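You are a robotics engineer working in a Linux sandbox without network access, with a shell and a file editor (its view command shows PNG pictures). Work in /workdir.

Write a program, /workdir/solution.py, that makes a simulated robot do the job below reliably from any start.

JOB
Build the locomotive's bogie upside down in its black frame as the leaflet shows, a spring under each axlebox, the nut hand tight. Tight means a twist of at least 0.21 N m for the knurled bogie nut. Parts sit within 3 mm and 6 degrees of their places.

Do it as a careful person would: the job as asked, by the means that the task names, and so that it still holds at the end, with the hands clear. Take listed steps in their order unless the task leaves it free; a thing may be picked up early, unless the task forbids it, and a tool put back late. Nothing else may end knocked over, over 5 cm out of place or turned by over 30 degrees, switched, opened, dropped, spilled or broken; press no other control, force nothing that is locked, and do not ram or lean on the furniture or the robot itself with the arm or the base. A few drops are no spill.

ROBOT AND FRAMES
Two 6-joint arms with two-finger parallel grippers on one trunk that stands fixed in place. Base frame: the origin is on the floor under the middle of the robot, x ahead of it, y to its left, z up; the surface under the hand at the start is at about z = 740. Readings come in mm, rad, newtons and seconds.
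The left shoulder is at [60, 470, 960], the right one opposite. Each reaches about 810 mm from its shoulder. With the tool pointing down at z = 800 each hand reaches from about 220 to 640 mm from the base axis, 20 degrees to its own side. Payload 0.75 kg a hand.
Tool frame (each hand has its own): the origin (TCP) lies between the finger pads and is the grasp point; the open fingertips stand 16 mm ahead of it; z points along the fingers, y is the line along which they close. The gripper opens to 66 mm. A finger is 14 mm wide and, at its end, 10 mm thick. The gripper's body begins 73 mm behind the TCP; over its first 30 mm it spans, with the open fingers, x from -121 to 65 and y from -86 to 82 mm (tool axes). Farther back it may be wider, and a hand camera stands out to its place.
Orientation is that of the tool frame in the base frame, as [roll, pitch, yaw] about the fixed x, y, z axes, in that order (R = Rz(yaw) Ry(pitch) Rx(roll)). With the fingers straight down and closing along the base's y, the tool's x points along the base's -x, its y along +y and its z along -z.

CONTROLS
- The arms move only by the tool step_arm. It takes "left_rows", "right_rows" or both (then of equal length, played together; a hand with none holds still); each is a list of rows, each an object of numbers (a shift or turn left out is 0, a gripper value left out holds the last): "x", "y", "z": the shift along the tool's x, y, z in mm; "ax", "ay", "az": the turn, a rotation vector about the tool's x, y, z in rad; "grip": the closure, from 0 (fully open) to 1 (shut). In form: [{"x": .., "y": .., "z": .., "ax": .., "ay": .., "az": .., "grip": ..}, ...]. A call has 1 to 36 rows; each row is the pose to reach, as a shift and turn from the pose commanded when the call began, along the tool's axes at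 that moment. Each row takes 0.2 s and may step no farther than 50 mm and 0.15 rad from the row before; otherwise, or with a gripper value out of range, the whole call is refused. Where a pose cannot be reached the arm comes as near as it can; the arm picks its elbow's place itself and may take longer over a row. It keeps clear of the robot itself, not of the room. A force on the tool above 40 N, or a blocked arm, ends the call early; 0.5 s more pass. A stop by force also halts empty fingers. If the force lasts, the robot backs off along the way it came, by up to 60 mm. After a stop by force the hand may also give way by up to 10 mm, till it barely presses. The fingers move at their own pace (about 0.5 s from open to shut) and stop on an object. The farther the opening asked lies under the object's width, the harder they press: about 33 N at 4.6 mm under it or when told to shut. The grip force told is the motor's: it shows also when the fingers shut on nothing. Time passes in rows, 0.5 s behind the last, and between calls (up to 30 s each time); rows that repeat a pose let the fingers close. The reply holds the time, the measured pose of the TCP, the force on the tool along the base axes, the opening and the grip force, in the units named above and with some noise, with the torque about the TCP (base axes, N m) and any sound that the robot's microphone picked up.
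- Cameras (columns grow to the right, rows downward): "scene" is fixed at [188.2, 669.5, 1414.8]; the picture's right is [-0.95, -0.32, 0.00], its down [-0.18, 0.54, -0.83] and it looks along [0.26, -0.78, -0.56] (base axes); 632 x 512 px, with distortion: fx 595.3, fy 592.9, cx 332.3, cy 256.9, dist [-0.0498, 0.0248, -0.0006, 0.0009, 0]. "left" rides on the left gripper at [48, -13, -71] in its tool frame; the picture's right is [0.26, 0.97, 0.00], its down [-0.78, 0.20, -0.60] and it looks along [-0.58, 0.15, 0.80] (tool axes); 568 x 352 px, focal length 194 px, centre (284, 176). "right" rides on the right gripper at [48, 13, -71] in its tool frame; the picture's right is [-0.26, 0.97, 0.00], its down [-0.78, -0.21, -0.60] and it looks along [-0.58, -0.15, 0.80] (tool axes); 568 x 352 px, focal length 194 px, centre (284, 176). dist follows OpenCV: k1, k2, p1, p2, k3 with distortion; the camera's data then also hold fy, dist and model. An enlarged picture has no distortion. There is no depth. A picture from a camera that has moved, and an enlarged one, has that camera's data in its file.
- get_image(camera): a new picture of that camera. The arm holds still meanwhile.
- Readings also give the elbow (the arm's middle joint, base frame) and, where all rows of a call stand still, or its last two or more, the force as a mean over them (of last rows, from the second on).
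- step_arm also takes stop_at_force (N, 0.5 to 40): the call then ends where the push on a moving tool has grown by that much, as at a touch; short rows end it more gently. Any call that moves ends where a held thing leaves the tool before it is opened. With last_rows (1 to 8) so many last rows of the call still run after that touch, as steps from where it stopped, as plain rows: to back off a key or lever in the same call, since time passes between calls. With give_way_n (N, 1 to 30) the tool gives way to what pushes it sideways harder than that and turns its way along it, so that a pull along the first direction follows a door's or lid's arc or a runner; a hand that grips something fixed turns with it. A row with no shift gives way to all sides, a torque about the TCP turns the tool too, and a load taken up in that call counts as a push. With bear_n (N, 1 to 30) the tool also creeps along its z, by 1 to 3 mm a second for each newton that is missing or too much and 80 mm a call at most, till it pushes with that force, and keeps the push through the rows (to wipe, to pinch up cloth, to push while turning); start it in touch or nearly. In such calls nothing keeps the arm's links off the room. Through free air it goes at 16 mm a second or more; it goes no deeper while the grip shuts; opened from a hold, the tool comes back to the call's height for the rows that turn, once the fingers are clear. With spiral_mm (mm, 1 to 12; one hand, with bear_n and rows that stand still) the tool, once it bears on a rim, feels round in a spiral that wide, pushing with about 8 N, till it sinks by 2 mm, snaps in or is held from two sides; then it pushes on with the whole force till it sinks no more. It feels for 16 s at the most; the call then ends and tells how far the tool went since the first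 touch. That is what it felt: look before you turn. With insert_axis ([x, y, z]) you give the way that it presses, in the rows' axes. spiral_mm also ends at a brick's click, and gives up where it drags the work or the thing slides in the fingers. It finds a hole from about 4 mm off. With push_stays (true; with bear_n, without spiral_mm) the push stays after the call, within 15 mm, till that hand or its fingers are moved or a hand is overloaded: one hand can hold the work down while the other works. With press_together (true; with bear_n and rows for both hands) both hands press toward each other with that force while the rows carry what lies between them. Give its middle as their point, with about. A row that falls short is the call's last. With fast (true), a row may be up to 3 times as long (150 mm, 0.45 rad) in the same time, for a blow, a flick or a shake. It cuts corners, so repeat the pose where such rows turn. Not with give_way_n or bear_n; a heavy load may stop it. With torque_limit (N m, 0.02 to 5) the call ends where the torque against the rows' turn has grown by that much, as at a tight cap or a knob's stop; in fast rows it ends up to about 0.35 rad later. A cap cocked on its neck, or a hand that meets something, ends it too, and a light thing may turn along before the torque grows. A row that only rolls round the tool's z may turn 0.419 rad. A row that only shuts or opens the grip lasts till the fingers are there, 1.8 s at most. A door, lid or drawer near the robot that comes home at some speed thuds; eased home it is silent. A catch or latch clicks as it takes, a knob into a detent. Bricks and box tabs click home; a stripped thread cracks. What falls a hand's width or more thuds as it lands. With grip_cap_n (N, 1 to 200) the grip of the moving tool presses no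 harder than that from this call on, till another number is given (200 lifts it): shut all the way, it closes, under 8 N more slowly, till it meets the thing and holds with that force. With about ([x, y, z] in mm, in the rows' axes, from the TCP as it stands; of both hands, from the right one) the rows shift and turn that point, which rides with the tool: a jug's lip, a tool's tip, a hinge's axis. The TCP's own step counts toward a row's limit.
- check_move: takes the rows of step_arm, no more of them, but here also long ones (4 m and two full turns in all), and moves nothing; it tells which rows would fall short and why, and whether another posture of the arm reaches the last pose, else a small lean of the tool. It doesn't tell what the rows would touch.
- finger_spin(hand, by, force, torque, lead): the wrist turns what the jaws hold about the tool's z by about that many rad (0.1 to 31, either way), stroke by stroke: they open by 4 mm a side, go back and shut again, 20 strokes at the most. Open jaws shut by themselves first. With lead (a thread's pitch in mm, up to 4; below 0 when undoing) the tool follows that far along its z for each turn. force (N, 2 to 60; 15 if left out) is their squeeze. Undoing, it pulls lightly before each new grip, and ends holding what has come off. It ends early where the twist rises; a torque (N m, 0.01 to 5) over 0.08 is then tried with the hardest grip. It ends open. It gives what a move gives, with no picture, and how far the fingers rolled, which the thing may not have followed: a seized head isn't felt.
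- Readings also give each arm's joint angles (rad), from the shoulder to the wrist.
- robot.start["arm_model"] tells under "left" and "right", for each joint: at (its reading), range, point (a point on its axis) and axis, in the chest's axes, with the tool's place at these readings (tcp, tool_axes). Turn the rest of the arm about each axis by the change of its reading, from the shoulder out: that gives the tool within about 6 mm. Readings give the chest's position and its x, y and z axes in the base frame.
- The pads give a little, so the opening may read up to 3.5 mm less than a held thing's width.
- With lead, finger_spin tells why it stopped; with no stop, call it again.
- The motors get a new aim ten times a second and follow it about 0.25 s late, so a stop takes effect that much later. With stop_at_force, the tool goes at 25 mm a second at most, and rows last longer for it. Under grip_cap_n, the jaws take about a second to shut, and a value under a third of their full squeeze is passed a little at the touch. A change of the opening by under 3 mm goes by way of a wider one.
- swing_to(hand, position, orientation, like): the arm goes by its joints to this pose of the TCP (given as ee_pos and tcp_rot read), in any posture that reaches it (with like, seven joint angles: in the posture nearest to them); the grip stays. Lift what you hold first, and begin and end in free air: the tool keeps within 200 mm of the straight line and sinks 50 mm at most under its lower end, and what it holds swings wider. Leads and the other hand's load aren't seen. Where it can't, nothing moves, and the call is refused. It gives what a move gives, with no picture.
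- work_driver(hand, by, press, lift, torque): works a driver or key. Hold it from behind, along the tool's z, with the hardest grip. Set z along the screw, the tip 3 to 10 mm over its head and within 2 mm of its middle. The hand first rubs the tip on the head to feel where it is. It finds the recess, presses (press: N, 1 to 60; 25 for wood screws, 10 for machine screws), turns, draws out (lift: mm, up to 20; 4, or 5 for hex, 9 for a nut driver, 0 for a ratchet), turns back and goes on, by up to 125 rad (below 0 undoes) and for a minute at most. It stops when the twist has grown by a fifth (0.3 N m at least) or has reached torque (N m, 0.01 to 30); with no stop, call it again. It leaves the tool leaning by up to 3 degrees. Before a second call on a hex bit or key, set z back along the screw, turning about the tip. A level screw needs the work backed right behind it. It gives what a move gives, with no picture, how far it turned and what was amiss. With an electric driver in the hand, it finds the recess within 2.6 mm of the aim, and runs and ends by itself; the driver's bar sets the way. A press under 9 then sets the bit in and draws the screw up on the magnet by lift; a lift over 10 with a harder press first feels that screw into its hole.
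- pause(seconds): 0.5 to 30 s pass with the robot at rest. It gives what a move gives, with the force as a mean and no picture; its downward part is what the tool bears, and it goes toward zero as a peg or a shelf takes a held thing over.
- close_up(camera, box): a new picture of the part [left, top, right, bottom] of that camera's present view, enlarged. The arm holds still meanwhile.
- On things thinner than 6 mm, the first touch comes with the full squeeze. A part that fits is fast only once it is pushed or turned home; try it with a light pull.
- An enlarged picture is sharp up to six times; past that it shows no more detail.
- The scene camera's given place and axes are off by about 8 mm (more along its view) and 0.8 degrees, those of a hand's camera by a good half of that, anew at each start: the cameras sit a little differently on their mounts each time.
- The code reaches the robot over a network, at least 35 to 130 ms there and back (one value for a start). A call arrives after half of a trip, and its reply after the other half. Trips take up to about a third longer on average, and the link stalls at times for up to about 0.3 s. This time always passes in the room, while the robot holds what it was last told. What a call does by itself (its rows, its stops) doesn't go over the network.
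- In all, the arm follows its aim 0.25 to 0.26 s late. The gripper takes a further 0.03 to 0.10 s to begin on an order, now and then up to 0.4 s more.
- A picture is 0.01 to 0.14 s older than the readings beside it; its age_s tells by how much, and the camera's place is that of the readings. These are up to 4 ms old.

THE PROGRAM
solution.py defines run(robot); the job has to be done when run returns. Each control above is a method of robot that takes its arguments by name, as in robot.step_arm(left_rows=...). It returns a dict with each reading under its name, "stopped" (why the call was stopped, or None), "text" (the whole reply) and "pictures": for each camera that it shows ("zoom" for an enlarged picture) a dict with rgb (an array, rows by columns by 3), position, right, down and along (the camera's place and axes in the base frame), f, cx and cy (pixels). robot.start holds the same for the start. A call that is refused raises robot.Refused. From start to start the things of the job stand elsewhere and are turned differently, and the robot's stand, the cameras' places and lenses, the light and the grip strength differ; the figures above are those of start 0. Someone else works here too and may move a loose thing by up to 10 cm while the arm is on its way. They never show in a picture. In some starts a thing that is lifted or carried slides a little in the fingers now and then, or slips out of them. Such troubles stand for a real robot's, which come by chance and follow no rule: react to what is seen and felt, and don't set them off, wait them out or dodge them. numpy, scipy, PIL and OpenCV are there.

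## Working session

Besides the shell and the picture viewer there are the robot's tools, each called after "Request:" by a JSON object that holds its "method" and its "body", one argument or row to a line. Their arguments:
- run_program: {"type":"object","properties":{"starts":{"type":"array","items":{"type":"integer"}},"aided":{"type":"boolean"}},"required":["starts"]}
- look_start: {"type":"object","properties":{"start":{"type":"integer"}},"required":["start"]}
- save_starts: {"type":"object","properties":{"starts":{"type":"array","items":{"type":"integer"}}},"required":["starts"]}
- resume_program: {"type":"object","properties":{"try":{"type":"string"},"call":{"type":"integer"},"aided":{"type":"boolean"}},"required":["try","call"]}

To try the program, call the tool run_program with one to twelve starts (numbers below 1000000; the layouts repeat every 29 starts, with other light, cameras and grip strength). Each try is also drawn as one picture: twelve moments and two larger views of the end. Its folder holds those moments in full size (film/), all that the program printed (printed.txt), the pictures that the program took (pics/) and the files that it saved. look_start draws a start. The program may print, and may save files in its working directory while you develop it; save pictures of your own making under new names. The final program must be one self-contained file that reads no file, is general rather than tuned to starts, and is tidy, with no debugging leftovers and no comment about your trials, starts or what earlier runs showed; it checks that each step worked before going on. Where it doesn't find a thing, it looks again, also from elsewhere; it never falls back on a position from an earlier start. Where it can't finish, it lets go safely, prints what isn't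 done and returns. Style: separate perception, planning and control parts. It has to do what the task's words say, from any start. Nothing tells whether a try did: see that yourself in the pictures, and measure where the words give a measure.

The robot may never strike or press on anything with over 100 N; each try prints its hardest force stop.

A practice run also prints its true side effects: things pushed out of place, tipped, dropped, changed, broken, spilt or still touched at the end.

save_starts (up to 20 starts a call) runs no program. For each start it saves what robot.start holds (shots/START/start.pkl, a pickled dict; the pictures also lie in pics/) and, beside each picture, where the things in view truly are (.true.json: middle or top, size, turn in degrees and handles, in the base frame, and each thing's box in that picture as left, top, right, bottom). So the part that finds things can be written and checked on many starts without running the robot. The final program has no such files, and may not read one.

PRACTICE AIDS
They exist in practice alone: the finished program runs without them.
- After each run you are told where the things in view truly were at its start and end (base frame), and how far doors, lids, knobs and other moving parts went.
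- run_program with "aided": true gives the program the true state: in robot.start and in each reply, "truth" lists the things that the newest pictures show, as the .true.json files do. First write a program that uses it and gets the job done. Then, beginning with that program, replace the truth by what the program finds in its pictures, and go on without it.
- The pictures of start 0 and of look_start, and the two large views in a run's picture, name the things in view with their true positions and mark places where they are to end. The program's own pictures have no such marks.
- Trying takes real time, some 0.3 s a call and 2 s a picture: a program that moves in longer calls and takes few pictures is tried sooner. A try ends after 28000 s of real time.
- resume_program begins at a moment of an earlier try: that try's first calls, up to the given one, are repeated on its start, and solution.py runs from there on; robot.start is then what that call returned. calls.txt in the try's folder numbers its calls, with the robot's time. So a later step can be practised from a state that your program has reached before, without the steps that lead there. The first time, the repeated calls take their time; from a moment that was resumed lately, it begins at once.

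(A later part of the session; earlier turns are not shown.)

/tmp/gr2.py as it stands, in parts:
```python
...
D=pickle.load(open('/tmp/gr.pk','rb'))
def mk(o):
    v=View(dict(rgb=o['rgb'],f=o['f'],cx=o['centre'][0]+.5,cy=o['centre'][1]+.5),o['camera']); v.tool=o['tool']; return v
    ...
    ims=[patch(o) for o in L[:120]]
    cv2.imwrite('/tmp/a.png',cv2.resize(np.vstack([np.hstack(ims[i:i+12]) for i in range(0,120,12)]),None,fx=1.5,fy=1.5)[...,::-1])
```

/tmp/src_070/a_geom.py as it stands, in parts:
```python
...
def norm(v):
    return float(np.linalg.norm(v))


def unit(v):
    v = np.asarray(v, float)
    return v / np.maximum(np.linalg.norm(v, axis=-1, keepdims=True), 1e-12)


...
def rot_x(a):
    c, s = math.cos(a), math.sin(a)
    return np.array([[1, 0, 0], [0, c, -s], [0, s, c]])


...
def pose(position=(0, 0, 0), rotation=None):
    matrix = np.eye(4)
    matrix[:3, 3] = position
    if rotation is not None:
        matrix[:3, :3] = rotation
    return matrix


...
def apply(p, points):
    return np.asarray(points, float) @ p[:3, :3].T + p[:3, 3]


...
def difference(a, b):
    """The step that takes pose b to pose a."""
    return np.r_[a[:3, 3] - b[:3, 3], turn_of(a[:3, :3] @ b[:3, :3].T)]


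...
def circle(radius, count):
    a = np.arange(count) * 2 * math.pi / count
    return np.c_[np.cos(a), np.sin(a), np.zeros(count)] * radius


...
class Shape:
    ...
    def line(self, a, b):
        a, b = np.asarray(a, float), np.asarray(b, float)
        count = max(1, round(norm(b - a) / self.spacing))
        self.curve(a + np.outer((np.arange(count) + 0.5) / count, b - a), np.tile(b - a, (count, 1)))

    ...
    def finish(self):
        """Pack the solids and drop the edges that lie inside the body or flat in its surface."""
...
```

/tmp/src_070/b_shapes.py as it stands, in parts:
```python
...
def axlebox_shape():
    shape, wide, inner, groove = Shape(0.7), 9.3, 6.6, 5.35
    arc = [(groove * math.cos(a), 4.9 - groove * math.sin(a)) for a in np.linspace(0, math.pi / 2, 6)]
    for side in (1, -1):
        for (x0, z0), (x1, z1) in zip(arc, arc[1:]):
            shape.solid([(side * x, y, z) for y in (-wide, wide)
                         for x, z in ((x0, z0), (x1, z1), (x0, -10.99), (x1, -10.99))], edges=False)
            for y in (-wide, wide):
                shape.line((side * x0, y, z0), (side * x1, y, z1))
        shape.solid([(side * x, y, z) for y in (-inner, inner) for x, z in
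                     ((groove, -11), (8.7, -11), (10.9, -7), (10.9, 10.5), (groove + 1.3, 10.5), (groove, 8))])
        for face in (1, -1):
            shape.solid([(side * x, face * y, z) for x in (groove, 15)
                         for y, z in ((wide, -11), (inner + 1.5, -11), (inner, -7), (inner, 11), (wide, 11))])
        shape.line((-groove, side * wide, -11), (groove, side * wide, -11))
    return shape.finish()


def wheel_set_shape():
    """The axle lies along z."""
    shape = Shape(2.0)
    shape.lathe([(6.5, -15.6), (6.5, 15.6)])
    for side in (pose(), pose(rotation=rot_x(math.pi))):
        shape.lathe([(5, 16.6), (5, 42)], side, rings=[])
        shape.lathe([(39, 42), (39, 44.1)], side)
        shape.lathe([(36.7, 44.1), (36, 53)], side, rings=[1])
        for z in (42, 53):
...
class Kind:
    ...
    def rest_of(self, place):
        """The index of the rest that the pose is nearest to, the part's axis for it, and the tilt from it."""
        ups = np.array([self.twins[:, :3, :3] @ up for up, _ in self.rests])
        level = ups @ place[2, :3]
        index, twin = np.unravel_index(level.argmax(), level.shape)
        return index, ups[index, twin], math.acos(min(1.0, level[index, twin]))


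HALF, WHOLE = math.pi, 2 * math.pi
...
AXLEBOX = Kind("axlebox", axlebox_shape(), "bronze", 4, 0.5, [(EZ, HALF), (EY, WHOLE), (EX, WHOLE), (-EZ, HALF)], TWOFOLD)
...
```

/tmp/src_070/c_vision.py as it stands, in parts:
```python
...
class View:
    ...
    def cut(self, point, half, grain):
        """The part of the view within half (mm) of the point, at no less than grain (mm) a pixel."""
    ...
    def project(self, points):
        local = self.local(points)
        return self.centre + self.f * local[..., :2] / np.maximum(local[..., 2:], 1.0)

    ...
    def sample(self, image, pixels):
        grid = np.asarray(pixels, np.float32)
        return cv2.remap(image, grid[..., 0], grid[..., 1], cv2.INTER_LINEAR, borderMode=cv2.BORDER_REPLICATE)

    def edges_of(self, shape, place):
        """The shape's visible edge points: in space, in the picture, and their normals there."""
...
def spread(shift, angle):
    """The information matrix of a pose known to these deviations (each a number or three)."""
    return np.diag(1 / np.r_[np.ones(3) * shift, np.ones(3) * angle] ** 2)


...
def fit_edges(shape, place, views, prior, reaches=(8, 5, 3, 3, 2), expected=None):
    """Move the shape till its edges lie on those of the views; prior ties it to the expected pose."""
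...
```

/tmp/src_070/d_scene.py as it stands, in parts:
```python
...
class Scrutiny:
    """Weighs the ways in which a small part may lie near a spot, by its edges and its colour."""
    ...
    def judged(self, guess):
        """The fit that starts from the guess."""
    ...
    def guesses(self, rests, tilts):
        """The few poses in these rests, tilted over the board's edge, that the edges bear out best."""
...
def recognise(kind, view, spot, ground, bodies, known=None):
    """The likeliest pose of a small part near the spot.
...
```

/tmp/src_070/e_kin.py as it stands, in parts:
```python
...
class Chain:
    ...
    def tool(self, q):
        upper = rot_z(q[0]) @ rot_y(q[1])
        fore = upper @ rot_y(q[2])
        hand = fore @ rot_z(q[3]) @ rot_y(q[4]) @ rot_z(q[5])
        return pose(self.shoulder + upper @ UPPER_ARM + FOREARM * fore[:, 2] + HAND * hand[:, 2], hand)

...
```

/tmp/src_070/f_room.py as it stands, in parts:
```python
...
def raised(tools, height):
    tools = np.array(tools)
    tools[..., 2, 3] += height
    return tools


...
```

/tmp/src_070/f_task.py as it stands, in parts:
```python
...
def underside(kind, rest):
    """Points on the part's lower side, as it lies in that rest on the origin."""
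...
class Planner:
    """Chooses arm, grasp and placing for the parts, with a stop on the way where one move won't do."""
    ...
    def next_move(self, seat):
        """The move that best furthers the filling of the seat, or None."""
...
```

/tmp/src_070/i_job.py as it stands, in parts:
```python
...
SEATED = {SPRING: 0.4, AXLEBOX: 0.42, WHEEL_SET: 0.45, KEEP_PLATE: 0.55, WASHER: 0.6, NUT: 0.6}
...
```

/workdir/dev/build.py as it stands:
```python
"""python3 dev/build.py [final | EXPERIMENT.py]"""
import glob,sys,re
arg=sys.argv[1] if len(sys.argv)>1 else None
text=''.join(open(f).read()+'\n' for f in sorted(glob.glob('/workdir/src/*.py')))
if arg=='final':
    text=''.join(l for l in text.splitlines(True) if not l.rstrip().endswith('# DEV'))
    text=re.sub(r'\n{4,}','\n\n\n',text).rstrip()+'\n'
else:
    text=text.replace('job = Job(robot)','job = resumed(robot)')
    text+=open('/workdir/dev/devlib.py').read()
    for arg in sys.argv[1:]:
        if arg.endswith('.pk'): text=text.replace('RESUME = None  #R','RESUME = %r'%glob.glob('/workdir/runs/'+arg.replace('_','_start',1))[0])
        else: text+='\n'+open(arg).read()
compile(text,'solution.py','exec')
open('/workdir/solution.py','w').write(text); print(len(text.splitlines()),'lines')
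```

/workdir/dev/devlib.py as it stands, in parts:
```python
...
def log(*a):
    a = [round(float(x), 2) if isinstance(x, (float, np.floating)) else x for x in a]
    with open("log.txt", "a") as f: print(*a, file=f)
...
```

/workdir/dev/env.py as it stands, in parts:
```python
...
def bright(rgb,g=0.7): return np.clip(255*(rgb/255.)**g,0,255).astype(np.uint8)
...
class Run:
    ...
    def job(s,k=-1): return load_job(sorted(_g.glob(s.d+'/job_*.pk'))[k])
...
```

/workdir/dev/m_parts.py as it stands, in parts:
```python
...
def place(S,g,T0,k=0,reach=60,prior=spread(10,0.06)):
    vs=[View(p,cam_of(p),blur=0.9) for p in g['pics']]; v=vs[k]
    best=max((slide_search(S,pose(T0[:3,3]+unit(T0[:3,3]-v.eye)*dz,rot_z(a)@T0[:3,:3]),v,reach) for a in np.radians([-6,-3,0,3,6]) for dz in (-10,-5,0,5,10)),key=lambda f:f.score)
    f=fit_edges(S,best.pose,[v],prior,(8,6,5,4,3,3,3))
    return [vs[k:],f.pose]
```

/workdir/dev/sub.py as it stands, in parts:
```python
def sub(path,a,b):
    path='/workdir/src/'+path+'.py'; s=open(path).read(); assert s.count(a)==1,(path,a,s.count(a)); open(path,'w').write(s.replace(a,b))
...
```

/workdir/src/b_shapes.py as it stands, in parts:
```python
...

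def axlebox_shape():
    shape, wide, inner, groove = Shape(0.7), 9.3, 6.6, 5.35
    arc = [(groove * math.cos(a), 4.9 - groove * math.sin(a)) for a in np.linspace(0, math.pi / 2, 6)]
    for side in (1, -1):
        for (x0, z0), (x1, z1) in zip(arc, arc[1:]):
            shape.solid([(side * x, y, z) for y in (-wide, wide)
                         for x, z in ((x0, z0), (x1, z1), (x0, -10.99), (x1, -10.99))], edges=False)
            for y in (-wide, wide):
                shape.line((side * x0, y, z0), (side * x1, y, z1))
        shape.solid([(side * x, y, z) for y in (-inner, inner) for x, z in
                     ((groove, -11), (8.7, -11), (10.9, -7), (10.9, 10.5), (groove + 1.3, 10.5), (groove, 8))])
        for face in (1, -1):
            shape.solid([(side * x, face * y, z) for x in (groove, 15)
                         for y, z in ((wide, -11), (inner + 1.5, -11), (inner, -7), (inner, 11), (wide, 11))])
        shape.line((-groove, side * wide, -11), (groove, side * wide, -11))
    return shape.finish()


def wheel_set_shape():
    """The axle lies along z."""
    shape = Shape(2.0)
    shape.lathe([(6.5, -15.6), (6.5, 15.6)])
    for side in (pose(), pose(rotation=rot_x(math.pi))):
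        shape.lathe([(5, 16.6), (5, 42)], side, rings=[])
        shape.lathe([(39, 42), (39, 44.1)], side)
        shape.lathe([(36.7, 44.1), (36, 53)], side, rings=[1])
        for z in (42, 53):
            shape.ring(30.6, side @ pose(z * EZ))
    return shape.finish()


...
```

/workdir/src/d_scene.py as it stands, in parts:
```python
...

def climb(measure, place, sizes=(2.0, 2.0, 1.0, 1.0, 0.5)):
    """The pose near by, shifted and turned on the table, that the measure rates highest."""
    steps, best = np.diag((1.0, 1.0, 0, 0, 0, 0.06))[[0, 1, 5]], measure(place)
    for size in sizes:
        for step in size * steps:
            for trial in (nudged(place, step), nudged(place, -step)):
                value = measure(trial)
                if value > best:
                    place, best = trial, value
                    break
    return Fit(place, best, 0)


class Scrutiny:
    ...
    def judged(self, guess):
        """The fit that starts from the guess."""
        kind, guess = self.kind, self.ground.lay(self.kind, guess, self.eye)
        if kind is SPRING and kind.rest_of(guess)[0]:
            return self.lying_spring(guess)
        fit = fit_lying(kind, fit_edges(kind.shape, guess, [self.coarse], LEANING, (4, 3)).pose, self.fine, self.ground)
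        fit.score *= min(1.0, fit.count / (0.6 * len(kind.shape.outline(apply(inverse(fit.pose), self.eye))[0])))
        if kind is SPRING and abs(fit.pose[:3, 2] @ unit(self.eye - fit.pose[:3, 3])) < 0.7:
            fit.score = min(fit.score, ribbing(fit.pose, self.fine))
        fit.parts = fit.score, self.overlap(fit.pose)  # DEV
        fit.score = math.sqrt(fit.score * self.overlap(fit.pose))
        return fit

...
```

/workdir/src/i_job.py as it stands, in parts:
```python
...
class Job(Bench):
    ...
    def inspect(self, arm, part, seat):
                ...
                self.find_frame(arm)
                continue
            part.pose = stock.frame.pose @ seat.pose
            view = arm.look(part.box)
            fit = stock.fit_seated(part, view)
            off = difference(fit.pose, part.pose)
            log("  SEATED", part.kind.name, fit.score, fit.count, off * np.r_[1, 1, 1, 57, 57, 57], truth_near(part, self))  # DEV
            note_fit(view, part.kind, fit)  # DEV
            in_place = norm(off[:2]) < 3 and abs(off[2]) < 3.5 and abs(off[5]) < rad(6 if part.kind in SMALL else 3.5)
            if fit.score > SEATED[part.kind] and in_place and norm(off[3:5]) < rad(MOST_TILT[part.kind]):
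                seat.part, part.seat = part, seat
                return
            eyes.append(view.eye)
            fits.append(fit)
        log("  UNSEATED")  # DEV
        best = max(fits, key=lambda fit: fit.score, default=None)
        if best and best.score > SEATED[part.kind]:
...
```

```bash
cd /workdir; sed -n 1,179p src/i_job.py; sed -n 456,525p src/i_job.py
```

```text
# ======================================================================================
# Control: the job
# ======================================================================================

STROKE, MOST_ATTEMPTS = 2.6, 27
RUNNING_TWIST, HARD_TWIST, PROOF_TWIST = 0.18, 0.38, (0.22, 0.26)
SEATED = {SPRING: 0.4, AXLEBOX: 0.42, WHEEL_SET: 0.45, KEEP_PLATE: 0.55, WASHER: 0.6, NUT: 0.6}
MOST_TILT = {SPRING: 6.0, AXLEBOX: 6.0, WHEEL_SET: 1.3, KEEP_PLATE: 3.0, WASHER: 6.0}
FEELING_ROUND = [(0, 0), (0, 0), (1.5, 0), (-1.5, 0), (0, 1.5), (0, -1.5)]
WHEEL_DRIFT = 0.55  # how far the loaded hand gives way along its x while a wheel set goes in


class Job(Bench):
    """Builds the bogie step by step, looking before and after each."""

    def __init__(self, robot):
        super().__init__(robot)
        self.seats, self.planner, self.setbacks = seats_in_order(), None, 0

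    def empty_seats(self):
        return [seat for seat in self.seats if not seat.part]

    def prepare(self):
        """Get to know the place, starting over twice at the most if that is cut short."""
        for _ in range(2):
            with contextlib.suppress(Trouble):
                return self.get_to_know()
            log("TROUBLE in getting to know")  # DEV
        return self.get_to_know()

    def build(self):
        """Work on the first empty seat till none is left, or till one has taken too many attempts."""
        self.prepare()
        self.planner, upset = Planner(self.stock, self.left, self.right), False
        while self.empty_seats():
            seat = self.empty_seats()[0]
            if not seat.attempts: checkpoint(self)  # DEV
            seat.attempts += 1
            if seat.attempts > MOST_ATTEMPTS:
                raise Trouble(f"the {seat.kind.name} could not be fitted")
            try:
                if upset:
                    self.recover()
                upset = False
                self.work_on(seat)
            except Trouble:
                log("TROUBLE", __import__("sys").exc_info()[1])  # DEV
                if seat.attempts < 6: checkpoint(self, "trouble")  # DEV
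                upset = True

    def work_on(self, seat):
        """Make one move that brings a part to the seat or nearer to it."""
        move = self.choose(seat)
        if not move:
            log("DEAD END", seat.kind.name)  # DEV
            seat.attempts += MOST_ATTEMPTS // 3
            self.stock.parts = [part for part in self.stock.parts if part.seat or part.kind is not seat.kind]
            return
        log("PLAN", move.part.kind.name, move.arm.side, "seat" if move.seat else "table", "askew" * move.askew, move.start[:3, 3], move.goal[:3, 3], "cost %.2f" % move.cost, "lean", np.degrees(lean_of(np.array([move.pick, move.goal @ move.grasp]))), move.width, move.opening, move.release, inverse(move.grasp)[:3, 3], "t", move.arm.reply["time_s"], "cpu", cpu())  # DEV
        if move.part.kind in (FRAME, PARTS_BOARD):
            return self.drag(move)
        if move.part.seat:
            log("UNDO")  # DEV
            move.part.seat.part = move.part.seat = None
        astray = self.stock.in_frame(move.part)
        if move.seat and seat.kind in LARGE and not self.preview(move):
            return
        try:
            if not self.pick_up(move):
                return
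            if move.seat:
                self.insert(move)
            else:
                self.put_down(move)
        except Stopped:
            self.planner.mishaps.append(move.goal @ move.grasp if self.move else move.pick)
            raise
        if astray and move.part.kind is WHEEL_SET:
            for under in self.stock.of(AXLEBOX):
                if under.seat and norm((under.middle - move.start[:3, 3])[:2]) < 75:
                    self.inspect(self.right, under, under.seat)

    def choose(self, seat):
        """The next move for the seat, or None; what is needed for it and not known is searched for."""
        stock = self.stock
        if FRAME in stock.missing() or not any(part.kind is seat.kind for part in stock.loose()):
            self.search(lambda: {FRAME, seat.kind} & set(stock.missing()), None)
        return None if FRAME in stock.missing() else self.planner.next_move(seat)

    # ---- taking ----

    def lose(self, part):
        """Forget the part's place, and search for it from there."""
        log("LOST", part.kind.name, part.middle)  # DEV
        self.stock.parts.remove(part)
        self.search(lambda: part.kind in self.stock.missing(), part.middle)

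    def sight(self, arm, part):
        """Look at the part from where the hand is; tells whether it is there."""
        view = arm.look(part.surroundings)
        fit = self.stock.refit(part, view)
        log("  sight", fit.score, fit.flat, fit.pose[:3, 3], fit.pose[:3, 3] - part.middle, truth_near(part, self))  # DEV
        note_fit(view, part.kind, fit)  # DEV
        change = difference(aligned(part.kind, fit.pose, part.pose), part.pose)
        unmoved = norm(change[:3]) < 4 and norm(change[3:]) < rad(10) and not part.misses
        seen = fit.score > SURE[part.kind] - 0.07 or unmoved and fit.score > SEATED[part.kind]
        if seen:
            part.pose = fit.pose
        return seen

    def take_hold(self, move):
        """Go down on the part and close the fingers; tells whether they hold it, and backs off if not."""
        arm = move.arm
        arm.open_to(move.opening)
        arm.follow([arm.chain.within_reach(tool) for tool in
                    line(arm.tool, backed(move.pick, APPROACH)) + line(backed(move.pick, APPROACH), backed(move.pick, 9))])
        above = arm.ease(move.pick[:3, 3], aside=0.9, stride=5.0)
        if above < 5:
            arm.open_to(0)
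        log("  grip", above, arm.gap, move.width, difference(arm.tool, move.pick) * np.r_[1, 1, 1, 57, 57, 57])  # DEV
        if above < 5 and move.is_held():
            return True
        self.planner.mishaps.append(move.pick)
        arm.open_to(move.opening)
        arm.go_straight(backed(arm.tool, APPROACH))
        return False

    def drag(self, move):
        """Draw the frame or the board a little aside, and see where it has come to lie."""
        arm, kind, shift = move.arm, move.part.kind, (move.goal - move.start)[:3, 3]
        arm.open_to(move.opening + 12)
        if kind is PARTS_BOARD:
            self.sight_board(arm)
            move.start = move.part.pose = self.stock.ground.board
        self.travel(arm, arm.chain.within_reach(hover_over(kind, move.pick)))
        if kind is FRAME and not self.sight_frame(arm):
            return self.find_frame(arm)
        move.start = move.part.pose
        if not self.take_hold(move):
            return
        made = arm.pull(shift)
        log("  DRAGGED", kind.name, shift, made)  # DEV
        self.planner.dragged[kind] = self.planner.dragged[kind] + made
        self.stock.relocate(kind, shifted(move.start, made))
        arm.open_to(move.opening)
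        arm.go_straight(raised(backed(arm.tool, APPROACH), 24), 50)
        if kind is FRAME:
            self.find_frame(arm)
        else:
            self.sight_board(arm)

    def pick_up(self, move):
        """Take the part as planned; tells whether that could be done."""
        arm, part, kind = move.arm, move.part, move.part.kind
        arm.open_to(min(OPENING, move.opening + 12))
        self.travel(arm, arm.chain.within_reach(hover_over(kind, move.pick)))
        if not self.sight(arm, part):
            if not (self.face([arm], part.middle, 170, without=part) and self.sight(arm, part)):
                self.lose(part)
                return False
            self.travel(arm, arm.chain.within_reach(hover_over(kind, move.pick)))
        if not self.planner.adapt(move):
            return False
        if not self.take_hold(move):
            part.misses += 1
            if self.stock.ground.beyond_board(part.middle) < 30:
                self.sight_board(arm)
            if part.misses == 3:
                self.lose(part)
            return False
        off = inverse(move.start) @ arm.tool
        move.grasp = shifted(move.grasp, (off[:3, 3] - move.grasp[:3, 3]) @ move.grasp[:3, [0, 2]] @ move.grasp[:3, [0, 2]].T)
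        self.move, self.setbacks = move, 0
        try:
            arm.bear(kind.weight)
            if kind in LARGE:
                arm.heave(10)
            else:
    def screw_on(self, move):
        """Run the nut down with strokes of the wrist, pull it tight, and prove that with a new grip.

        From here on the nut is not a thing to be carried: it would take the whole bogie along.
        """
        arm, nut, seat = move.arm, move.part, move.seat
        proof = float(np.clip(0.0135 * arm.reply[arm.side + "_grip_force"], *PROOF_TWIST))
        self.feel_hold(move)
        self.move, move.grasp = None, pose(move.grasp[2, 3] * EZ, move.grasp[:3, :3])
        self.grip_anew(move)
        for stroke in range(20):
            met = self.twist(arm, STROKE - arm.read[5], 0.25, RUNNING_TWIST)
            if self.grip_anew(move) and met or stroke > 11:
                self.twist(arm, 1.05, 0.03, HARD_TWIST)
                if self.grip_anew(move) and self.twist(arm, 0.6, 0.03, proof):
                    seat.part, nut.seat = nut, seat
                    measure_tightness(self, move)  # DEV
                    return
                self.grip_anew(move)
        seat.attempts = MOST_ATTEMPTS
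        raise Trouble("the nut does not get tight")

    # ---- when things go wrong ----

    def free_hands(self):
        """Put down what is held, and draw back from the table; returns the part that has left the fingers, if any."""
        move = self.move
        if move and move.is_held():
            self.setbacks += 1
            if self.setbacks > 2:
                return self.leave_here(move)
            move.arm.go_straight(raised(move.arm.tool, 25), 40)
            self.move = self.planner.setting_aside(move)
            return self.put_down(self.move)
        for arm in (self.left, self.right):
            arm.bear(0.0)
            if arm.tool[2, 3] < TABLE + 150:
                arm.open_to(arm.gap + 8)
                arm.go_straight(raised(backed(arm.tool, 10), 20), 50)
        self.move = None
        return move and move.part

    def recover(self):
        lost = self.free_hands()
        if lost:
            self.lose(lost)

    def withdraw(self):
        """Leave the work with empty hands, and take them well away from it."""
        for _ in range(6):
            try:
                self.free_hands()
                for arm in (self.right, self.left):
                    self.park(arm)
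                return
            except Trouble as trouble:
                print("While withdrawing:", trouble)


def run(robot):
    job = Job(robot)
    try:
        job.build()
        print("The bogie is built and its nut is tight.")
    except (Trouble, robot.Refused) as trouble:
        print(f"Not done: {trouble}. Still to be fitted:", ", ".join(seat.kind.name for seat in job.empty_seats()))
        log("END", trouble)  # DEV
    finally:
        job.withdraw()
        log("FINISHED t", job.right.reply["time_s"], "cpu", cpu())  # DEV
```

```bash
cd /workdir; cat > /tmp/ed.py <<'E'
exec(open('dev/sub.py').read())
sub('d_scene','''def climb(measure,''','''def wrong_way_up(place, view):
    """Whether an axlebox shows a plain face where this pose has its groove, or a groove where it has its underside."""
    facing = place[:3, 2] @ unit(view.eye - place[:3, 3])
    x, y = np.meshgrid(np.linspace(-7.5, 7.5, 21), np.linspace(-4.5, 4.5, 7))
    view, face = view.cut(place[:3, 3], 45, 0.3), np.dstack([x, y, np.full(x.shape, math.copysign(10.5, facing))])
    tone = np.median(view.sample(view.tone, view.project(apply(place, face))).mean(2), 0)
    relief = np.abs(tone[4:] - 2 * tone[2:-2] + tone[:-4]).mean()
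    return facing > 0.75 and relief < 0.045 or facing < -0.75 and relief > 0.12


def climb(measure,''')
sub('d_scene','''        fit.parts = fit.score, self.overlap''','''        if kind is AXLEBOX and wrong_way_up(fit.pose, self.fine):
            fit.score *= 0.5
        fit.parts = fit.score, self.overlap''')
sub('i_job','''            in_place = norm(off[:2]) < 3 and''','''            if part.kind is AXLEBOX and fit.score > SEATED[AXLEBOX] and wrong_way_up(fit.pose, view):
                log("  UPSIDE DOWN")  # DEV
                fit.pose = fit.pose @ pose(rotation=rot_x(HALF))
                off = difference(fit.pose, part.pose)
            in_place = norm(off[:2]) < 3 and''')
E
python3 /tmp/ed.py; grep -n "^HALF\|HALF, WHOLE\|HALF =" src/a_geom.py; grep -n "def difference" -A6 src/a_geom.py; ls runs/070_start122/*.pk | tr '\n' ' '
cat > /tmp/gr4.py <<'E'
exec(open('/tmp/gr2.py').read().split("if __name__")[0])
import time
L=[o for o in D]
w=[(o['run'],o['n'],o['rest']) for o in L if wrong_way_up(o['pose'],mk(o))]
print(len(w),w)
print('facing pct',np.percentile([o['pose'][:3,2]@unit(o['camera'][:3,3]-o['pose'][:3,3]) for o in L if o['rest']==0],[0,5,25,50,75]))
R=Run('070_122'); j=R.job(-1); S=j.stock
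for f in R.fits:
    if f[1]=='axlebox' and f[0] in (94,95,96,97,98,99,100,355,356,357,358,359,360):
        v=R.view(f[0]); P=f[2]
        if norm(P[:3,3]-v.tool[:3,3])<25: continue
        a=recognise(AXLEBOX,v,P[:3,3],S.ground,[]); b=recognise(AXLEBOX,v,P[:3,3],S.ground,[],P)
        print(f[0],'was',AXLEBOX.rest_of(P)[0],round(f[3],2),'now',AXLEBOX.rest_of(a.pose)[0],round(a.score,2),'known',AXLEBOX.rest_of(b.pose)[0],round(b.score,2),'facing',round(unit(v.eye-P[:3,3])[2],2))
E
python3 /tmp/gr4.py
```

```text
93:def difference(a, b):
94-    """The step that takes pose b to pose a."""
95-    return np.r_[a[:3, 3] - b[:3, 3], turn_of(a[:3, :3] @ b[:3, :3].T)]
96-
97-
98-def angle_between(a, b):
99-    return math.acos(max(-1.0, min(1.0, float(unit(a) @ unit(b)))))
runs/070_start122/job_0083.pk runs/070_start122/job_0115.pk runs/070_start122/job_0147.pk runs/070_start122/job_0176.pk runs/070_start122/job_0204.pk runs/070_start122/job_0232.pk runs/070_start122/job_0263trouble.pk runs/070_start122/job_0312.pk runs/070_start122/job_0368.pk runs/070_start122/job_0420.pk 22 [('070_122', 99, np.int64(0)), ('070_122', 100, np.int64(0)), ('070_122', 106, np.int64(0)), ('070_122', 146, np.int64(0)), ('070_122', 148, np.int64(0)), ('070_122', 174, np.int64(0)), ('070_122', 203, np.int64(0)), ('070_122', 205, np.int64(0)), ('070_122', 228, np.int64(0)), ('070_122', 230, np.int64(0)), ('070_122', 254, np.int64(0)), ('070_122', 256, np.int64(0)), ('070_122', 278, np.int64(0)), ('070_122', 280, np.int64(0)), ('070_122', 300, np.int64(0)), ('070_122', 302, np.int64(0)), ('070_122', 322, np.int64(0)), ('070_122', 324, np.int64(0)), ('070_122', 344, np.int64(0)), ('070_122', 353, np.int64(0)), ('070_122', 355, np.int64(0)), ('070_127', 73, np.int64(0))]
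facing pct [0.48 0.8  0.91 0.94 1.  ]
94 was 0 0.7 now 0 0.7 known 0 0.7 facing 0.93
96 was 3 0.64 now 3 0.64 known 3 0.64 facing 0.99
97 was 0 0.34 now 0 0.33 known 0 0.33 facing 0.39
98 was 2 0.71 now 2 0.71 known 2 0.71 facing 1.0
99 was 0 0.73 now 3 0.69 known 3 0.69 facing 0.93
100 was 0 0.71 now 3 0.67 known 3 0.67 facing 0.93
355 was 0 0.67 now 3 0.65 known 0 0.62 facing 0.93
357 was 1 0.72 now 1 0.72 known 1 0.72 facing 0.98
358 was 1 0.8 now 1 0.8 known 1 0.8 facing 1.0
360 was 0 0.68 now 0 0.68 known 0 0.68 facing 0.93
```

```bash
cd /workdir; cat > /tmp/ed.py <<'E'
exec(open('dev/sub.py').read())
sub('i_job','''                fit.pose = fit.pose @ pose(rotation=rot_x(HALF))
                off = difference(fit.pose, part.pose)
''','''                part.pose = fit.pose @ pose(rotation=rot_x(HALF))
                return
''')
E
python3 /tmp/ed.py; grep -n "HALF, " src/a_geom.py src/b_shapes.py | head -3
cat > /tmp/gr5.py <<'E'
exec(open('/tmp/gr2.py').read().split("if __name__")[0])
R=Run('070_122'); j=R.job(-1); S=j.stock; ims=[]
def draw(v,P):
    c=v.cut(P[:3,3],32,0.1); im=cv2.resize(bright(c.rgb),(300,300)); k=300/c.size
    im2=im.copy()
    for u in c.edges_of(AXLEBOX.shape,P)[1]: cv2.circle(im2,tuple((u*k).astype(int)),1,(255,0,0),-1)
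    return np.vstack([im,im2])
for f in R.fits:
    if f[1]=='axlebox' and f[0] in (96,98,355):
        v=R.view(f[0]); P=f[2]
        b=recognise(AXLEBOX,v,P[:3,3],S.ground,[],P); ims.append(draw(v,b.pose))
        sc=Scrutiny(AXLEBOX,v,P[:3,3],S.ground,[])
        for r in AXLEBOX.rests:
            print(f[0],r[0],[(AXLEBOX.rest_of(x.pose)[0],round(x.score,2),np.round(x.parts,2)) for x in map(sc.judged,sc.guesses([r],(0,)))])
        if f[0]==98:
            x=max(map(sc.judged,sc.guesses(AXLEBOX.rests[3:],(0,))),key=lambda x:x.score); ims.append(draw(v,x.pose))
cv2.imwrite('/tmp/a.png',np.hstack(ims)[...,::-1])
E
python3 /tmp/gr5.py; python3 dev/lg.py 070_122 'axlebox|sight|held' | cut -c1-170 | sed -n 14,50p
```

```text
src/b_shapes.py:7:BOARD_HALF, MAT_HALF, BOARD_HEIGHT = vec(135.0, 180.0), vec(130.0, 175.0), 10.0
src/b_shapes.py:18:    shape.box((*-BOARD_HALF, 0), (*BOARD_HALF, BOARD_HEIGHT), edges=False)
src/b_shapes.py:30:        shape.box(side * (MAT_HALF[0], -BOARD_HALF[1], 0), side * (*BOARD_HALF, BOARD_HEIGHT))
96 [0. 0. 1.] [(np.int64(0), 0.37, array([0.16, 0.86])), (np.int64(0), 0.34, array([0.2 , 0.57])), (np.int64(0), 0.39, array([0.24, 0.62]))]
96 [0. 1. 0.] [(np.int64(1), 0.47, array([0.35, 0.63])), (np.int64(1), 0.35, array([0.28, 0.45])), (np.int64(1), 0.35, array([0.29, 0.44]))]
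96 [1. 0. 0.] [(np.int64(2), 0.58, array([0.44, 0.78])), (np.int64(2), 0.5, array([0.35, 0.71])), (np.int64(2), 0.52, array([0.35, 0.78]))]
96 [-0. -0. -1.] [(np.int64(3), 0.64, array([0.44, 0.94])), (np.int64(3), 0.43, array([0.27, 0.68])), (np.int64(3), 0.55, array([0.38, 0.8 ]))]
98 [0. 0. 1.] [(np.int64(0), 0.46, array([0.22, 0.97])), (np.int64(0), 0.42, array([0.28, 0.63])), (np.int64(0), 0.4, array([0.25, 0.65]))]
98 [0. 1. 0.] [(np.int64(1), 0.39, array([0.31, 0.48])), (np.int64(1), 0.38, array([0.3 , 0.46])), (np.int64(1), 0.38, array([0.36, 0.41]))]
98 [1. 0. 0.] [(np.int64(2), 0.71, array([0.58, 0.87])), (np.int64(2), 0.67, array([0.57, 0.78])), (np.int64(2), 0.69, array([0.55, 0.87]))]
98 [-0. -0. -1.] [(np.int64(3), 0.64, array([0.43, 0.97])), (np.int64(3), 0.54, array([0.36, 0.83])), (np.int64(3), 0.46, array([0.27, 0.78]))]
355 [0. 0. 1.] [(np.int64(0), 0.47, array([0.26, 0.85])), (np.int64(0), 0.48, array([0.33, 0.7 ])), (np.int64(0), 0.38, array([0.26, 0.54]))]
355 [0. 1. 0.] [(np.int64(1), 0.57, array([0.41, 0.79])), (np.int64(1), 0.45, array([0.31, 0.64])), (np.int64(1), 0.44, array([0.31, 0.62]))]
355 [1. 0. 0.] [(np.int64(2), 0.65, array([0.54, 0.79])), (np.int64(2), 0.54, array([0.43, 0.68])), (np.int64(2), 0.65, array([0.54, 0.79]))]
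355 [-0. -0. -1.] [(np.int64(3), 0.65, array([0.5 , 0.85])), (np.int64(3), 0.51, array([0.33, 0.79])), (np.int64(3), 0.26, array([0.12, 0.56]))]
  sight 0.73 True [289.1 64.4 747.] [-0.22 -0.57 0.]
  held 0.6 150 [-0.46 -0.04 0.06 0.37 -0.7 0.]
  held 0.61 150 [-0.05 -0.01 0.09 0.23 -0.56 -0.]
  held 0.64 149 [-0.02 -0.03 0.06 -0.07 -0.15 -0.]
  sight 0.76 True [383.9 23.1 757.0] [-0.16 0.08 0.01]
  held 0.55 158 [0.02 0.1 0.06 0.08 0.02 -0.]
  held 0.52 157 [0.06 0. -0.02 0.39 -0.27 -0.]
  held 0.55 156 [-0.07 -0.02 0.03 0.08 -0.29 -0.]
  sight 0.8 True [342.1 50.0 757.0] [-1.3 -0.43 0.]
  held 0.56 140 [-0.14 0.14 2.6 0.62 -0.39 0.08]
  held 0.61 142 [-0.03 0.02 -0.09 0.65 -0.22 0.09]
PLAN axlebox right seat [341.7 -174.2 751.0] [420.6 -225.9 779.2] cost 0.39 lean [0.15 0.38] 18.6 32.6 27.6 [0. 0. 8.] t 329.5 cpu 45.6
  sight 0.73 True [342.1 -173. 751.0] [0.37 1.2 0.03]
  held 0.51 597 [-0.36 -0.13 0.46 0.1 0.98 0.13]
  held 0.53 600 [-0.04 -0.03 0.06 0.17 0. 0.05]
  SEATED axlebox 0.56 366 [0.44 -0.21 0.05 -0.52 0.21 -0.32]
PLAN axlebox right table [412.6 -166.9 749.3] [496. -384. 753.5] cost 4.0 lean [22.4 47.5] 30.0 44.0 39.0 [-6.5 0. 13.] t 367.4 cpu 49.5
  sight 0.82 True [412.3 -167.0 749.3] [-0.34 -0.13 0.02]
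  held 0.67 323 [-0.98 0.01 0.74 0.04 -3.9 1.]
PLAN axlebox right seat [496.9 -383.8 751.] [429.6 -284.9 779.6] cost 0.38 lean [0. 0.39] 18.6 32.6 27.6 [0. 0. 8.] t 400.9 cpu 51.4
  sight 0.7 True [501.4 -391.2 751.0] [4.5 -7.4 0.01]
  !! 263 step_arm stopped in row 15 (right hand): the held thing left the tool; the commanded {}
TROUBLE the axlebox has left the fingers
LOST axlebox [431.8 -288.2 838.6]
  spot axlebox [469.9 -356.3 754.] 0.64 [471.0 -355.9 751.0]
stock [('keep plate', ([476.68, -50.8 , 764.0]), 0.79), ('wheel set', ([497.95, 63.45, 791.6]), 0.58), ('wheel set', ([543.9 , 193.48, 782.3]), 0.53), ('washer', ([338.7 
PLAN axlebox right table [471.0 -355.9 751.0] [496. -384. 749.3] cost 2.7 lean [52.4 37.5] 30.0 44.0 39.0 [0. 0. 13.] t 425.9 cpu 54.0
  sight 0.34 True [470.1 -353.7 751.0] [-0.85 2.2 0.07]
  sight 0.71 True [469.7 -354.6 755.] [-1.3 1.3 3.9]
PLAN axlebox right table [469.7 -354.6 755.] [496. -384. 755.] cost 0.36 lean [0.02 0.] 18.6 32.6 27.6 [0. 0. 8.] t 449.3 cpu 58.6
  sight 0.73 True [471. -355.8 751.] [1.2 -1.1 -4.0]
PLAN axlebox right seat [471. -355.8 751.] [429.6 -284.9 779.6] cost 0.38 lean [0.1 0.39] 18.6 32.6 27.6 [0. 0. 8.] t 458.3 cpu 59.7
  sight 0.71 True [470.6 -355.8 751.] [-0.35 0.01 0.]
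  held 0.52 602 [-0.49 -0.19 0.21 0.35 -0.35 -0.17]
  held 0.52 601 [0.02 -0.01 -0.01 -0.05 -0.21 -0.01]
  SEATED axlebox 0.58 420 [0.06 0.42 -2.8 3.5 -1.9 0.22]
PLAN axlebox left table [297.1 143.6 757.7] [368. 0. 761.] cost 0.92 lean [15. 15.] 18.6 32.6 27.6 [0. 0. 11.] t 169.1 cpu 63.0
```

View /tmp/a.png

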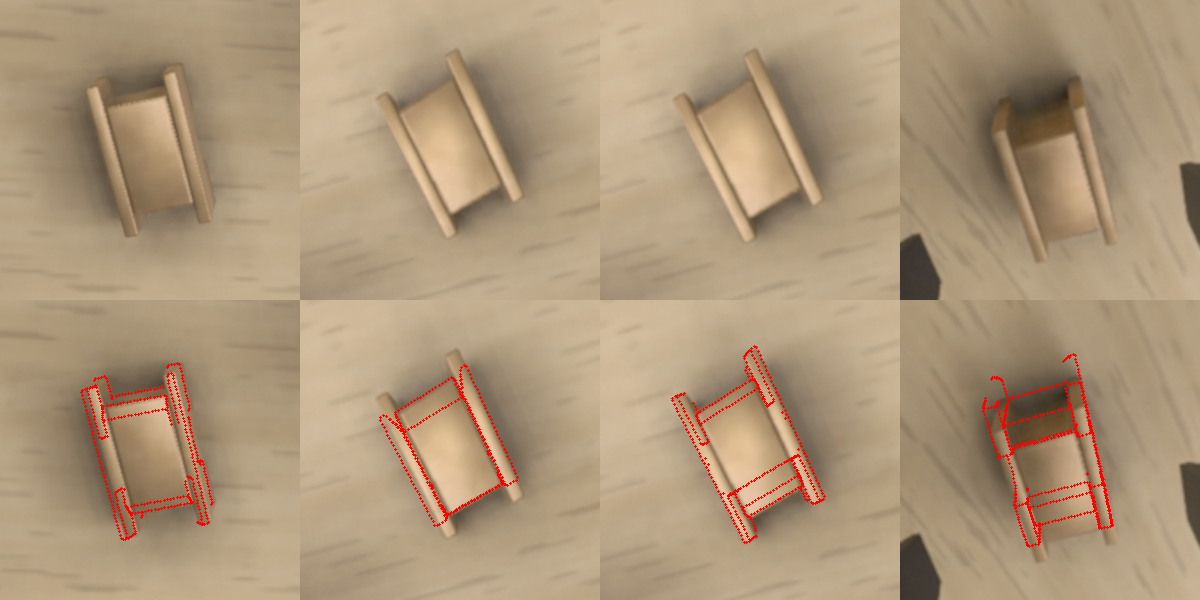

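```bash
cd /workdir; grep -n "class Shape" -A95 src/a_geom.py | head -130; cat > /tmp/gr6.py <<'E'
exec(open('/tmp/gr2.py').read().split("if __name__")[0])
R=Run('070_122'); ims=[]
def draw(v,P):
    c=v.cut(P[:3,3],26,0.05); im=cv2.resize(bright(c.rgb),(300,300),interpolation=cv2.INTER_CUBIC); k=300/c.size
    im2=im.copy()
    for u in c.edges_of(AXLEBOX.shape,P)[1]: cv2.circle(im2,tuple((u*k).astype(int)),1,(255,0,0),-1)
    return np.vstack([im,im2])
for f in R.fits:
    if f[1]=='axlebox' and f[0] in (97,356): ims.append(draw(R.view(f[0]),f[2]))
for o in [o for o in D if o['rest']==2 and o['score']>0.6 and o['run']!='070_122'][:5-len(ims)]: ims.append(draw(mk(o),o['pose'])); print(o['run'],o['n'],o['score'])
cv2.imwrite('/tmp/a.png',np.hstack(ims)[...,::-1])
E
python3 /tmp/gr6.py
```

```text
120:class Shape:
121-    """A rigid thing made of convex solids, with the edges that a camera sees on it."""
122-
123-    SKIN = 0.25
124-
125-    def __init__(self, spacing):
126-        self.spacing = spacing
127-        self.hulls, self.planes, self.barrels = [], [], []
128-        self.points, self.tangents = np.zeros((0, 3)), np.zeros((0, 3))
129-
130-    def line(self, a, b):
131-        a, b = np.asarray(a, float), np.asarray(b, float)
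132-        count = max(1, round(norm(b - a) / self.spacing))
133-        self.curve(a + np.outer((np.arange(count) + 0.5) / count, b - a), np.tile(b - a, (count, 1)))
134-
135-    def curve(self, points, tangents):
136-        self.points = np.vstack([self.points, points])
137-        self.tangents = np.vstack([self.tangents, unit(tangents)])
138-
139-    def ring(self, radius, place):
140-        points = circle(radius, max(12, round(2 * math.pi * radius / self.spacing)))
141-        self.curve(apply(place, points), np.cross(EZ, points) @ place[:3, :3].T)
142-
143-    def solid(self, points, edges=True):
144-        hull = ConvexHull(points)
145-        self.hulls.append(hull.points[hull.vertices])
146-        self.planes.append(np.unique(hull.equations.round(6), axis=0))
147-        for face, neighbours in enumerate(hull.neighbors if edges else ()):
148-            for corner, other in enumerate(neighbours):
149-                if other > face and hull.equations[face, :3] @ hull.equations[other, :3] < 0.95:
150-                    self.line(*hull.points[np.delete(hull.simplices[face], corner)])
151-
152-    def box(self, low, high, edges=True):
153-        self.solid(corners(low, high), edges)
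154-
155-    def lathe(self, profile, place=np.eye(4), rings=None):
156-        """A convex body of revolution about the z of place; profile lists (radius, z)."""
157-        self.solid(apply(place, np.vstack([circle(r, 16) + z * EZ for r, z in profile])), edges=False)
158-        for index in range(len(profile)) if rings is None else rings:
159-            self.ring(profile[index][0], place @ pose(profile[index][1] * EZ))
160-        for (r0, z0), (r1, z1) in zip(profile, profile[1:]):
161-            count = round(abs(z1 - z0) / self.spacing)
162-            if count and abs(r1 - r0) < 0.2 * abs(z1 - z0):
163-                share = (np.arange(count) + 0.5) / count
164-                self.barrels.append((place, r0 + share * (r1 - r0), z0 + share * (z1 - z0)))
165-
166-    def finish(self):
167-        """Pack the solids and drop the edges that lie inside the body or flat in its surface."""
168-        self.plane_counts = np.array([len(p) for p in self.planes])
169-        self.packed = np.stack([np.resize(p, (self.plane_counts.max(), 4)) for p in self.planes], 1).astype(np.float32)
170-        self.middles = np.array([hull.mean(0) for hull in self.hulls])
171-        self.radii = np.array([np.linalg.norm(hull - hull.mean(0), axis=1).max() for hull in self.hulls])
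172-        self.vertices = np.vstack(self.hulls)
173-        self.low, self.high = self.vertices.min(0), self.vertices.max(0)
174-        self.box_corners, self.radius = corners(self.low, self.high), np.linalg.norm(self.vertices, axis=1).max()
175-        side = unit(np.cross(self.tangents, vec(0.31, 0.53, 0.79)))
176-        other = np.cross(self.tangents, side)
177-        filled = sum((self.distance(self.points + 0.2 * (c * side + s * other)) < 0).astype(int)
178-                     for c, s, _ in circle(1.0, 24))
179-        straight = np.abs(self.tangents).max(1) > 0.9999
180-        keep = (filled < 23) & ~(straight & (abs(filled - 12) <= 1))
181-        self.points, self.tangents = self.points[keep], self.tangents[keep]
182-        return self
183-
184-    def heights(self, points, chosen=slice(None)):
185-        """Each point's height over each plane of each chosen solid, as [plane, solid, point]."""
186-        planes = self.packed[:self.plane_counts[chosen].max(), chosen]
187-        flat = planes.reshape(-1, 4)
188-        return (flat[:, :3] @ np.asarray(points, np.float32).T + flat[:, 3:]).reshape(*planes.shape[:2], -1)
189-
190-    def distance(self, points):
191-        """A lower bound of each point's distance from the body (below zero inside)."""
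192-        return self.heights(points).max(0).min(0)
193-
194-    def hides(self, points, eye, grown=-SKIN):
195-        """Which of the points the body hides from the eye."""
196-        rays, offsets = unit(points - eye), self.middles - eye
197-        apart = np.arccos(np.clip((rays @ unit(offsets).T).max(0, initial=-1), -1, 1))
198-        chosen = apart < np.arcsin(np.minimum((self.radii + 1) / np.linalg.norm(offsets, axis=1), 1)) + 0.01
199-        if not chosen.any():
200-            return np.zeros(len(points), bool)
201-        start = self.heights(points, chosen) - grown
202-        slope = self.heights([eye], chosen) - grown - start
203-        with np.errstate(divide="ignore", invalid="ignore"):
204-            share = -start / slope
205-        enter = np.where(slope < 0, share, 0).max(0)
206-        leave = np.where(slope >= 0, share, 1).min(0)
207-        return (np.minimum(leave, 1) > np.maximum(enter, 0)).any(0)
208-
209-    def outline(self, eye):
210-        """Points and tangents of the edges and contours seen from the eye (own axes)."""
211-        points, tangents = [self.points], [self.tangents]
212-        for place, radii, heights in self.barrels:
213-            local = place[:3, :3].T @ (eye - place[:3, 3])
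214-            reach, bearing = math.hypot(local[0], local[1]), math.atan2(local[1], local[0])
215-            if reach > 1.05 * radii.max():
068_91 126 0.6799215428648289
```

View /tmp/a.png

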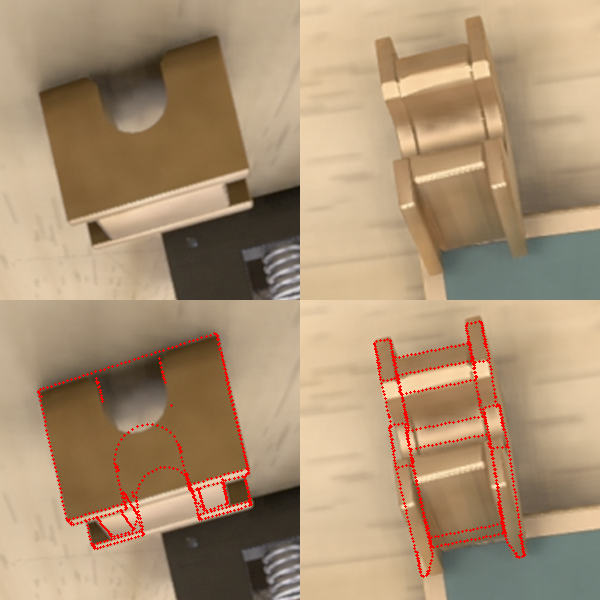

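```bash
cd /workdir; cat > /tmp/ed.py <<'E'
exec(open('dev/sub.py').read())
sub('b_shapes','''        shape.line((-groove, side * wide, -11), (groove, side * wide, -11))
    return shape.finish()
''','''        shape.line((-groove, side * wide, -11), (groove, side * wide, -11))
    shape.finish()
    shown = (shape.points[:, 2] > -6.9) | (np.abs(shape.points[:, 1]) > wide - 0.05)  # the lead-in below shows as square
    shape.points, shape.tangents = shape.points[shown], shape.tangents[shown]
    for side in (1, -1):
        shape.line((-15, side * inner, -11), (15, side * inner, -11))
        shape.line((side * 10.9, -inner, -11), (side * 10.9, inner, -11))
        for face in (1, -1):
            shape.line((side * 15, face * inner, -11), (side * 15, face * wide, -11))
            shape.line((side * 15, face * inner, -11), (side * 15, face * inner, -7))
    return shape
''')
E
cp src/b_shapes.py /tmp/b_old.py; python3 /tmp/ed.py
cat > /tmp/gr7.py <<'E'
exec(open('/tmp/gr2.py').read().split("if __name__")[0])
R=Run('070_122'); j=R.job(-1); S=j.stock
for f in R.fits:
    if f[1]=='axlebox' and f[0] in (94,96,97,98,99,100,355,357):
        v=R.view(f[0]); P=f[2]
        a=recognise(AXLEBOX,v,P[:3,3],S.ground,[]); b=recognise(AXLEBOX,v,P[:3,3],S.ground,[],P)
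        print(f[0],'was',AXLEBOX.rest_of(P)[0],round(f[3],2),'now',AXLEBOX.rest_of(a.pose)[0],round(a.score,2),np.round(a.parts,2),'known',AXLEBOX.rest_of(b.pose)[0],round(b.score,2),'facing',round(unit(v.eye-P[:3,3])[2],2))
        if f[0]==96: K=a.pose
        if f[0]==97:
            sc=Scrutiny(AXLEBOX,v,P[:3,3],S.ground,[]); x=sc.judged(K); print('   rest 3:',x.score,x.parts)
E
python3 /tmp/gr7.py
```

```text
94 was 0 0.7 now 0 0.7 [0.52 0.95] known 0 0.7 facing 0.93
96 was 3 0.64 now 3 0.72 [0.53 0.98] known 3 0.72 facing 0.99
97 was 0 0.34 now 3 0.38 [0.75 0.2 ] known 0 0.33 facing 0.39
   rest 3: 0.38222978575040917 (0.746488612839574, 0.19571579070584105)
98 was 2 0.71 now 2 0.72 [0.6  0.87] known 2 0.72 facing 1.0
99 was 0 0.73 now 3 0.8 [0.67 0.95] known 3 0.8 facing 0.93
100 was 0 0.71 now 3 0.77 [0.63 0.95] known 3 0.77 facing 0.93
355 was 0 0.67 now 3 0.73 [0.61 0.87] known 3 0.73 facing 0.93
357 was 1 0.72 now 1 0.73 [0.56 0.96] known 1 0.73 facing 0.98
```

```bash
cd /workdir; cat > /tmp/gr8.py <<'E'
exec(open('/tmp/gr2.py').read().split("if __name__")[0])
new=AXLEBOX.shape
src=open('/tmp/b_old.py').read(); exec(src[src.index('def axlebox_shape'):src.index('def wheel_set_shape')]); old=axlebox_shape()
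res=[]
for o in D[::2]:
    v=mk(o); a,b=(fit_edges(s,o['pose'],[v],spread(1,0.03),(2,2)) for s in (old,new)); res.append((o['rest'],a.score,b.score,norm((a.pose-b.pose)[:3,3])))
res=np.array(res)
for r in range(3): m=res[:,0]==r; print(r,m.sum(),res[m,1:].mean(0),np.percentile(res[m,2]-res[m,1],[0,5,50,95,100]),res[m,3].max())
R=Run('070_122'); j=R.job(-1); S=j.stock
F={f[0]:f[2] for f in R.fits if f[1]=='axlebox'}
K=recognise(AXLEBOX,R.view(96),F[96][:3,3],S.ground,[]).pose
b=recognise(AXLEBOX,R.view(98),K[:3,3],S.ground,[],K); print('98 known 3 ->',AXLEBOX.rest_of(b.pose)[0],b.score,b.parts)
sc=Scrutiny(AXLEBOX,R.view(98),K[:3,3],S.ground,[]); x=sc.judged(K); print(x.score,x.parts)
# planner: a flipped axlebox in the frame
j=R.job(1); S=j.stock; j.planner=Planner(S,j.left,j.right); j.search=lambda *a:None
for seat in [s for s in j.seats if s.kind is AXLEBOX and s.part]:
    p=seat.part; P=p.pose; seat.part=p.seat=None; p.pose=raised(P,-2)@pose(rotation=rot_x(HALF))
    m=j.planner.next_move(seat); print(seat.position,m and (m.part.kind.name,m.part is p,m.seat,m.goal[:3,3],m.cost, AXLEBOX.rest_of(m.goal)[0]))
    p.pose=P; seat.part=p; p.seat=seat
print(HALF)
E
python3 /tmp/gr8.py
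```

```text
0 268 [0.61 0.62 0.09] [-0.03 -0.02  0.01  0.03  0.05] 0.6134396632034554
1 80 [0.48 0.5  0.07] [-0.05 -0.03  0.02  0.1   0.16] 0.5566278953030499
2 7 [0.35 0.37 0.17] [0.01 0.01 0.01 0.06 0.07] 0.6150696183330007
98 known 3 -> 3 0.6893375786638407 (0.48725290219089745, 0.9752354377397977)
0.6884011363760598 (0.48592996749805406, 0.9752354377397977)
3.141592653589793
```

```bash
cd /workdir; cat > /tmp/gr9.py <<'E'
exec(open('/workdir/dev/env.py').read())
import time
R=Run('070_122')
for k in (4,5,7):
  j=R.job(k); S=j.stock; j.planner=Planner(S,j.left,j.right); j.search=lambda *a:None
  L=[s for s in j.seats if s.kind is AXLEBOX and s.part]; print(k,len(L))
  for seat in L[-2:]:
    p=seat.part; P=p.pose; seat.part=p.seat=None; p.pose=raised(P,-2)@pose(rotation=rot_x(HALF)); t=time.time()
    m=j.planner.next_move(seat); print(seat.position,m and (m.part.kind.name,m.part is p,m.seat,m.goal[:3,3],m.cost, AXLEBOX.rest_of(m.goal)[0]),time.time()-t)
    p.pose=P; seat.part=p; p.seat=seat
E
timeout 100 python3 /tmp/gr9.py; python3 dev/build.py final; cp solution.py /tmp/final.py; python3 /tmp/lint.py | head -8; grep -n "DEV\|log(" solution.py | head; wc solution.py; rm -rf /tmp/src_071; cp -r src /tmp/src_071
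```

```text
4 0
5 1
[60. 30. 39.] ('axlebox', True, None, array([ 496., -384.,  751.]), np.float64(0.5117393513729849), np.int64(3)) 0.5111086368560791
7 2
[60. 30. 39.] ('axlebox', True, None, array([ 496., -384.,  751.]), np.float64(0.5154173902116258), np.int64(3)) 0.2776954174041748
[ 60. -30.  39.] ('axlebox', True, None, array([ 496., -384.,  751.]), np.float64(0.4902529695731721), np.int64(3)) 0.22788619995117188
3457 lines
unused local fit_coil merit 1374
longest 140 0
455         self.tone = cv2.GaussianBlur(np.log(rgb.astype(np.float32) + 25), (0, 0), 0.9)
492         return -np.diff(np.log(cv2.GaussianBlur(self.rgb.astype(np.float32), (0, 0), 1.1) + 4), axis=2)
1066             for trial in (nudged(place, step), nudged(place, -step)):
1067                 value = measure(trial)
1069                     place, best = trial, value
3446                 print("While withdrawing:", trouble)
455:        self.tone = cv2.GaussianBlur(np.log(rgb.astype(np.float32) + 25), (0, 0), 0.9)
492:        return -np.diff(np.log(cv2.GaussianBlur(self.rgb.astype(np.float32), (0, 0), 1.1) + 4), axis=2)
  3457  21273 180660 solution.py
```

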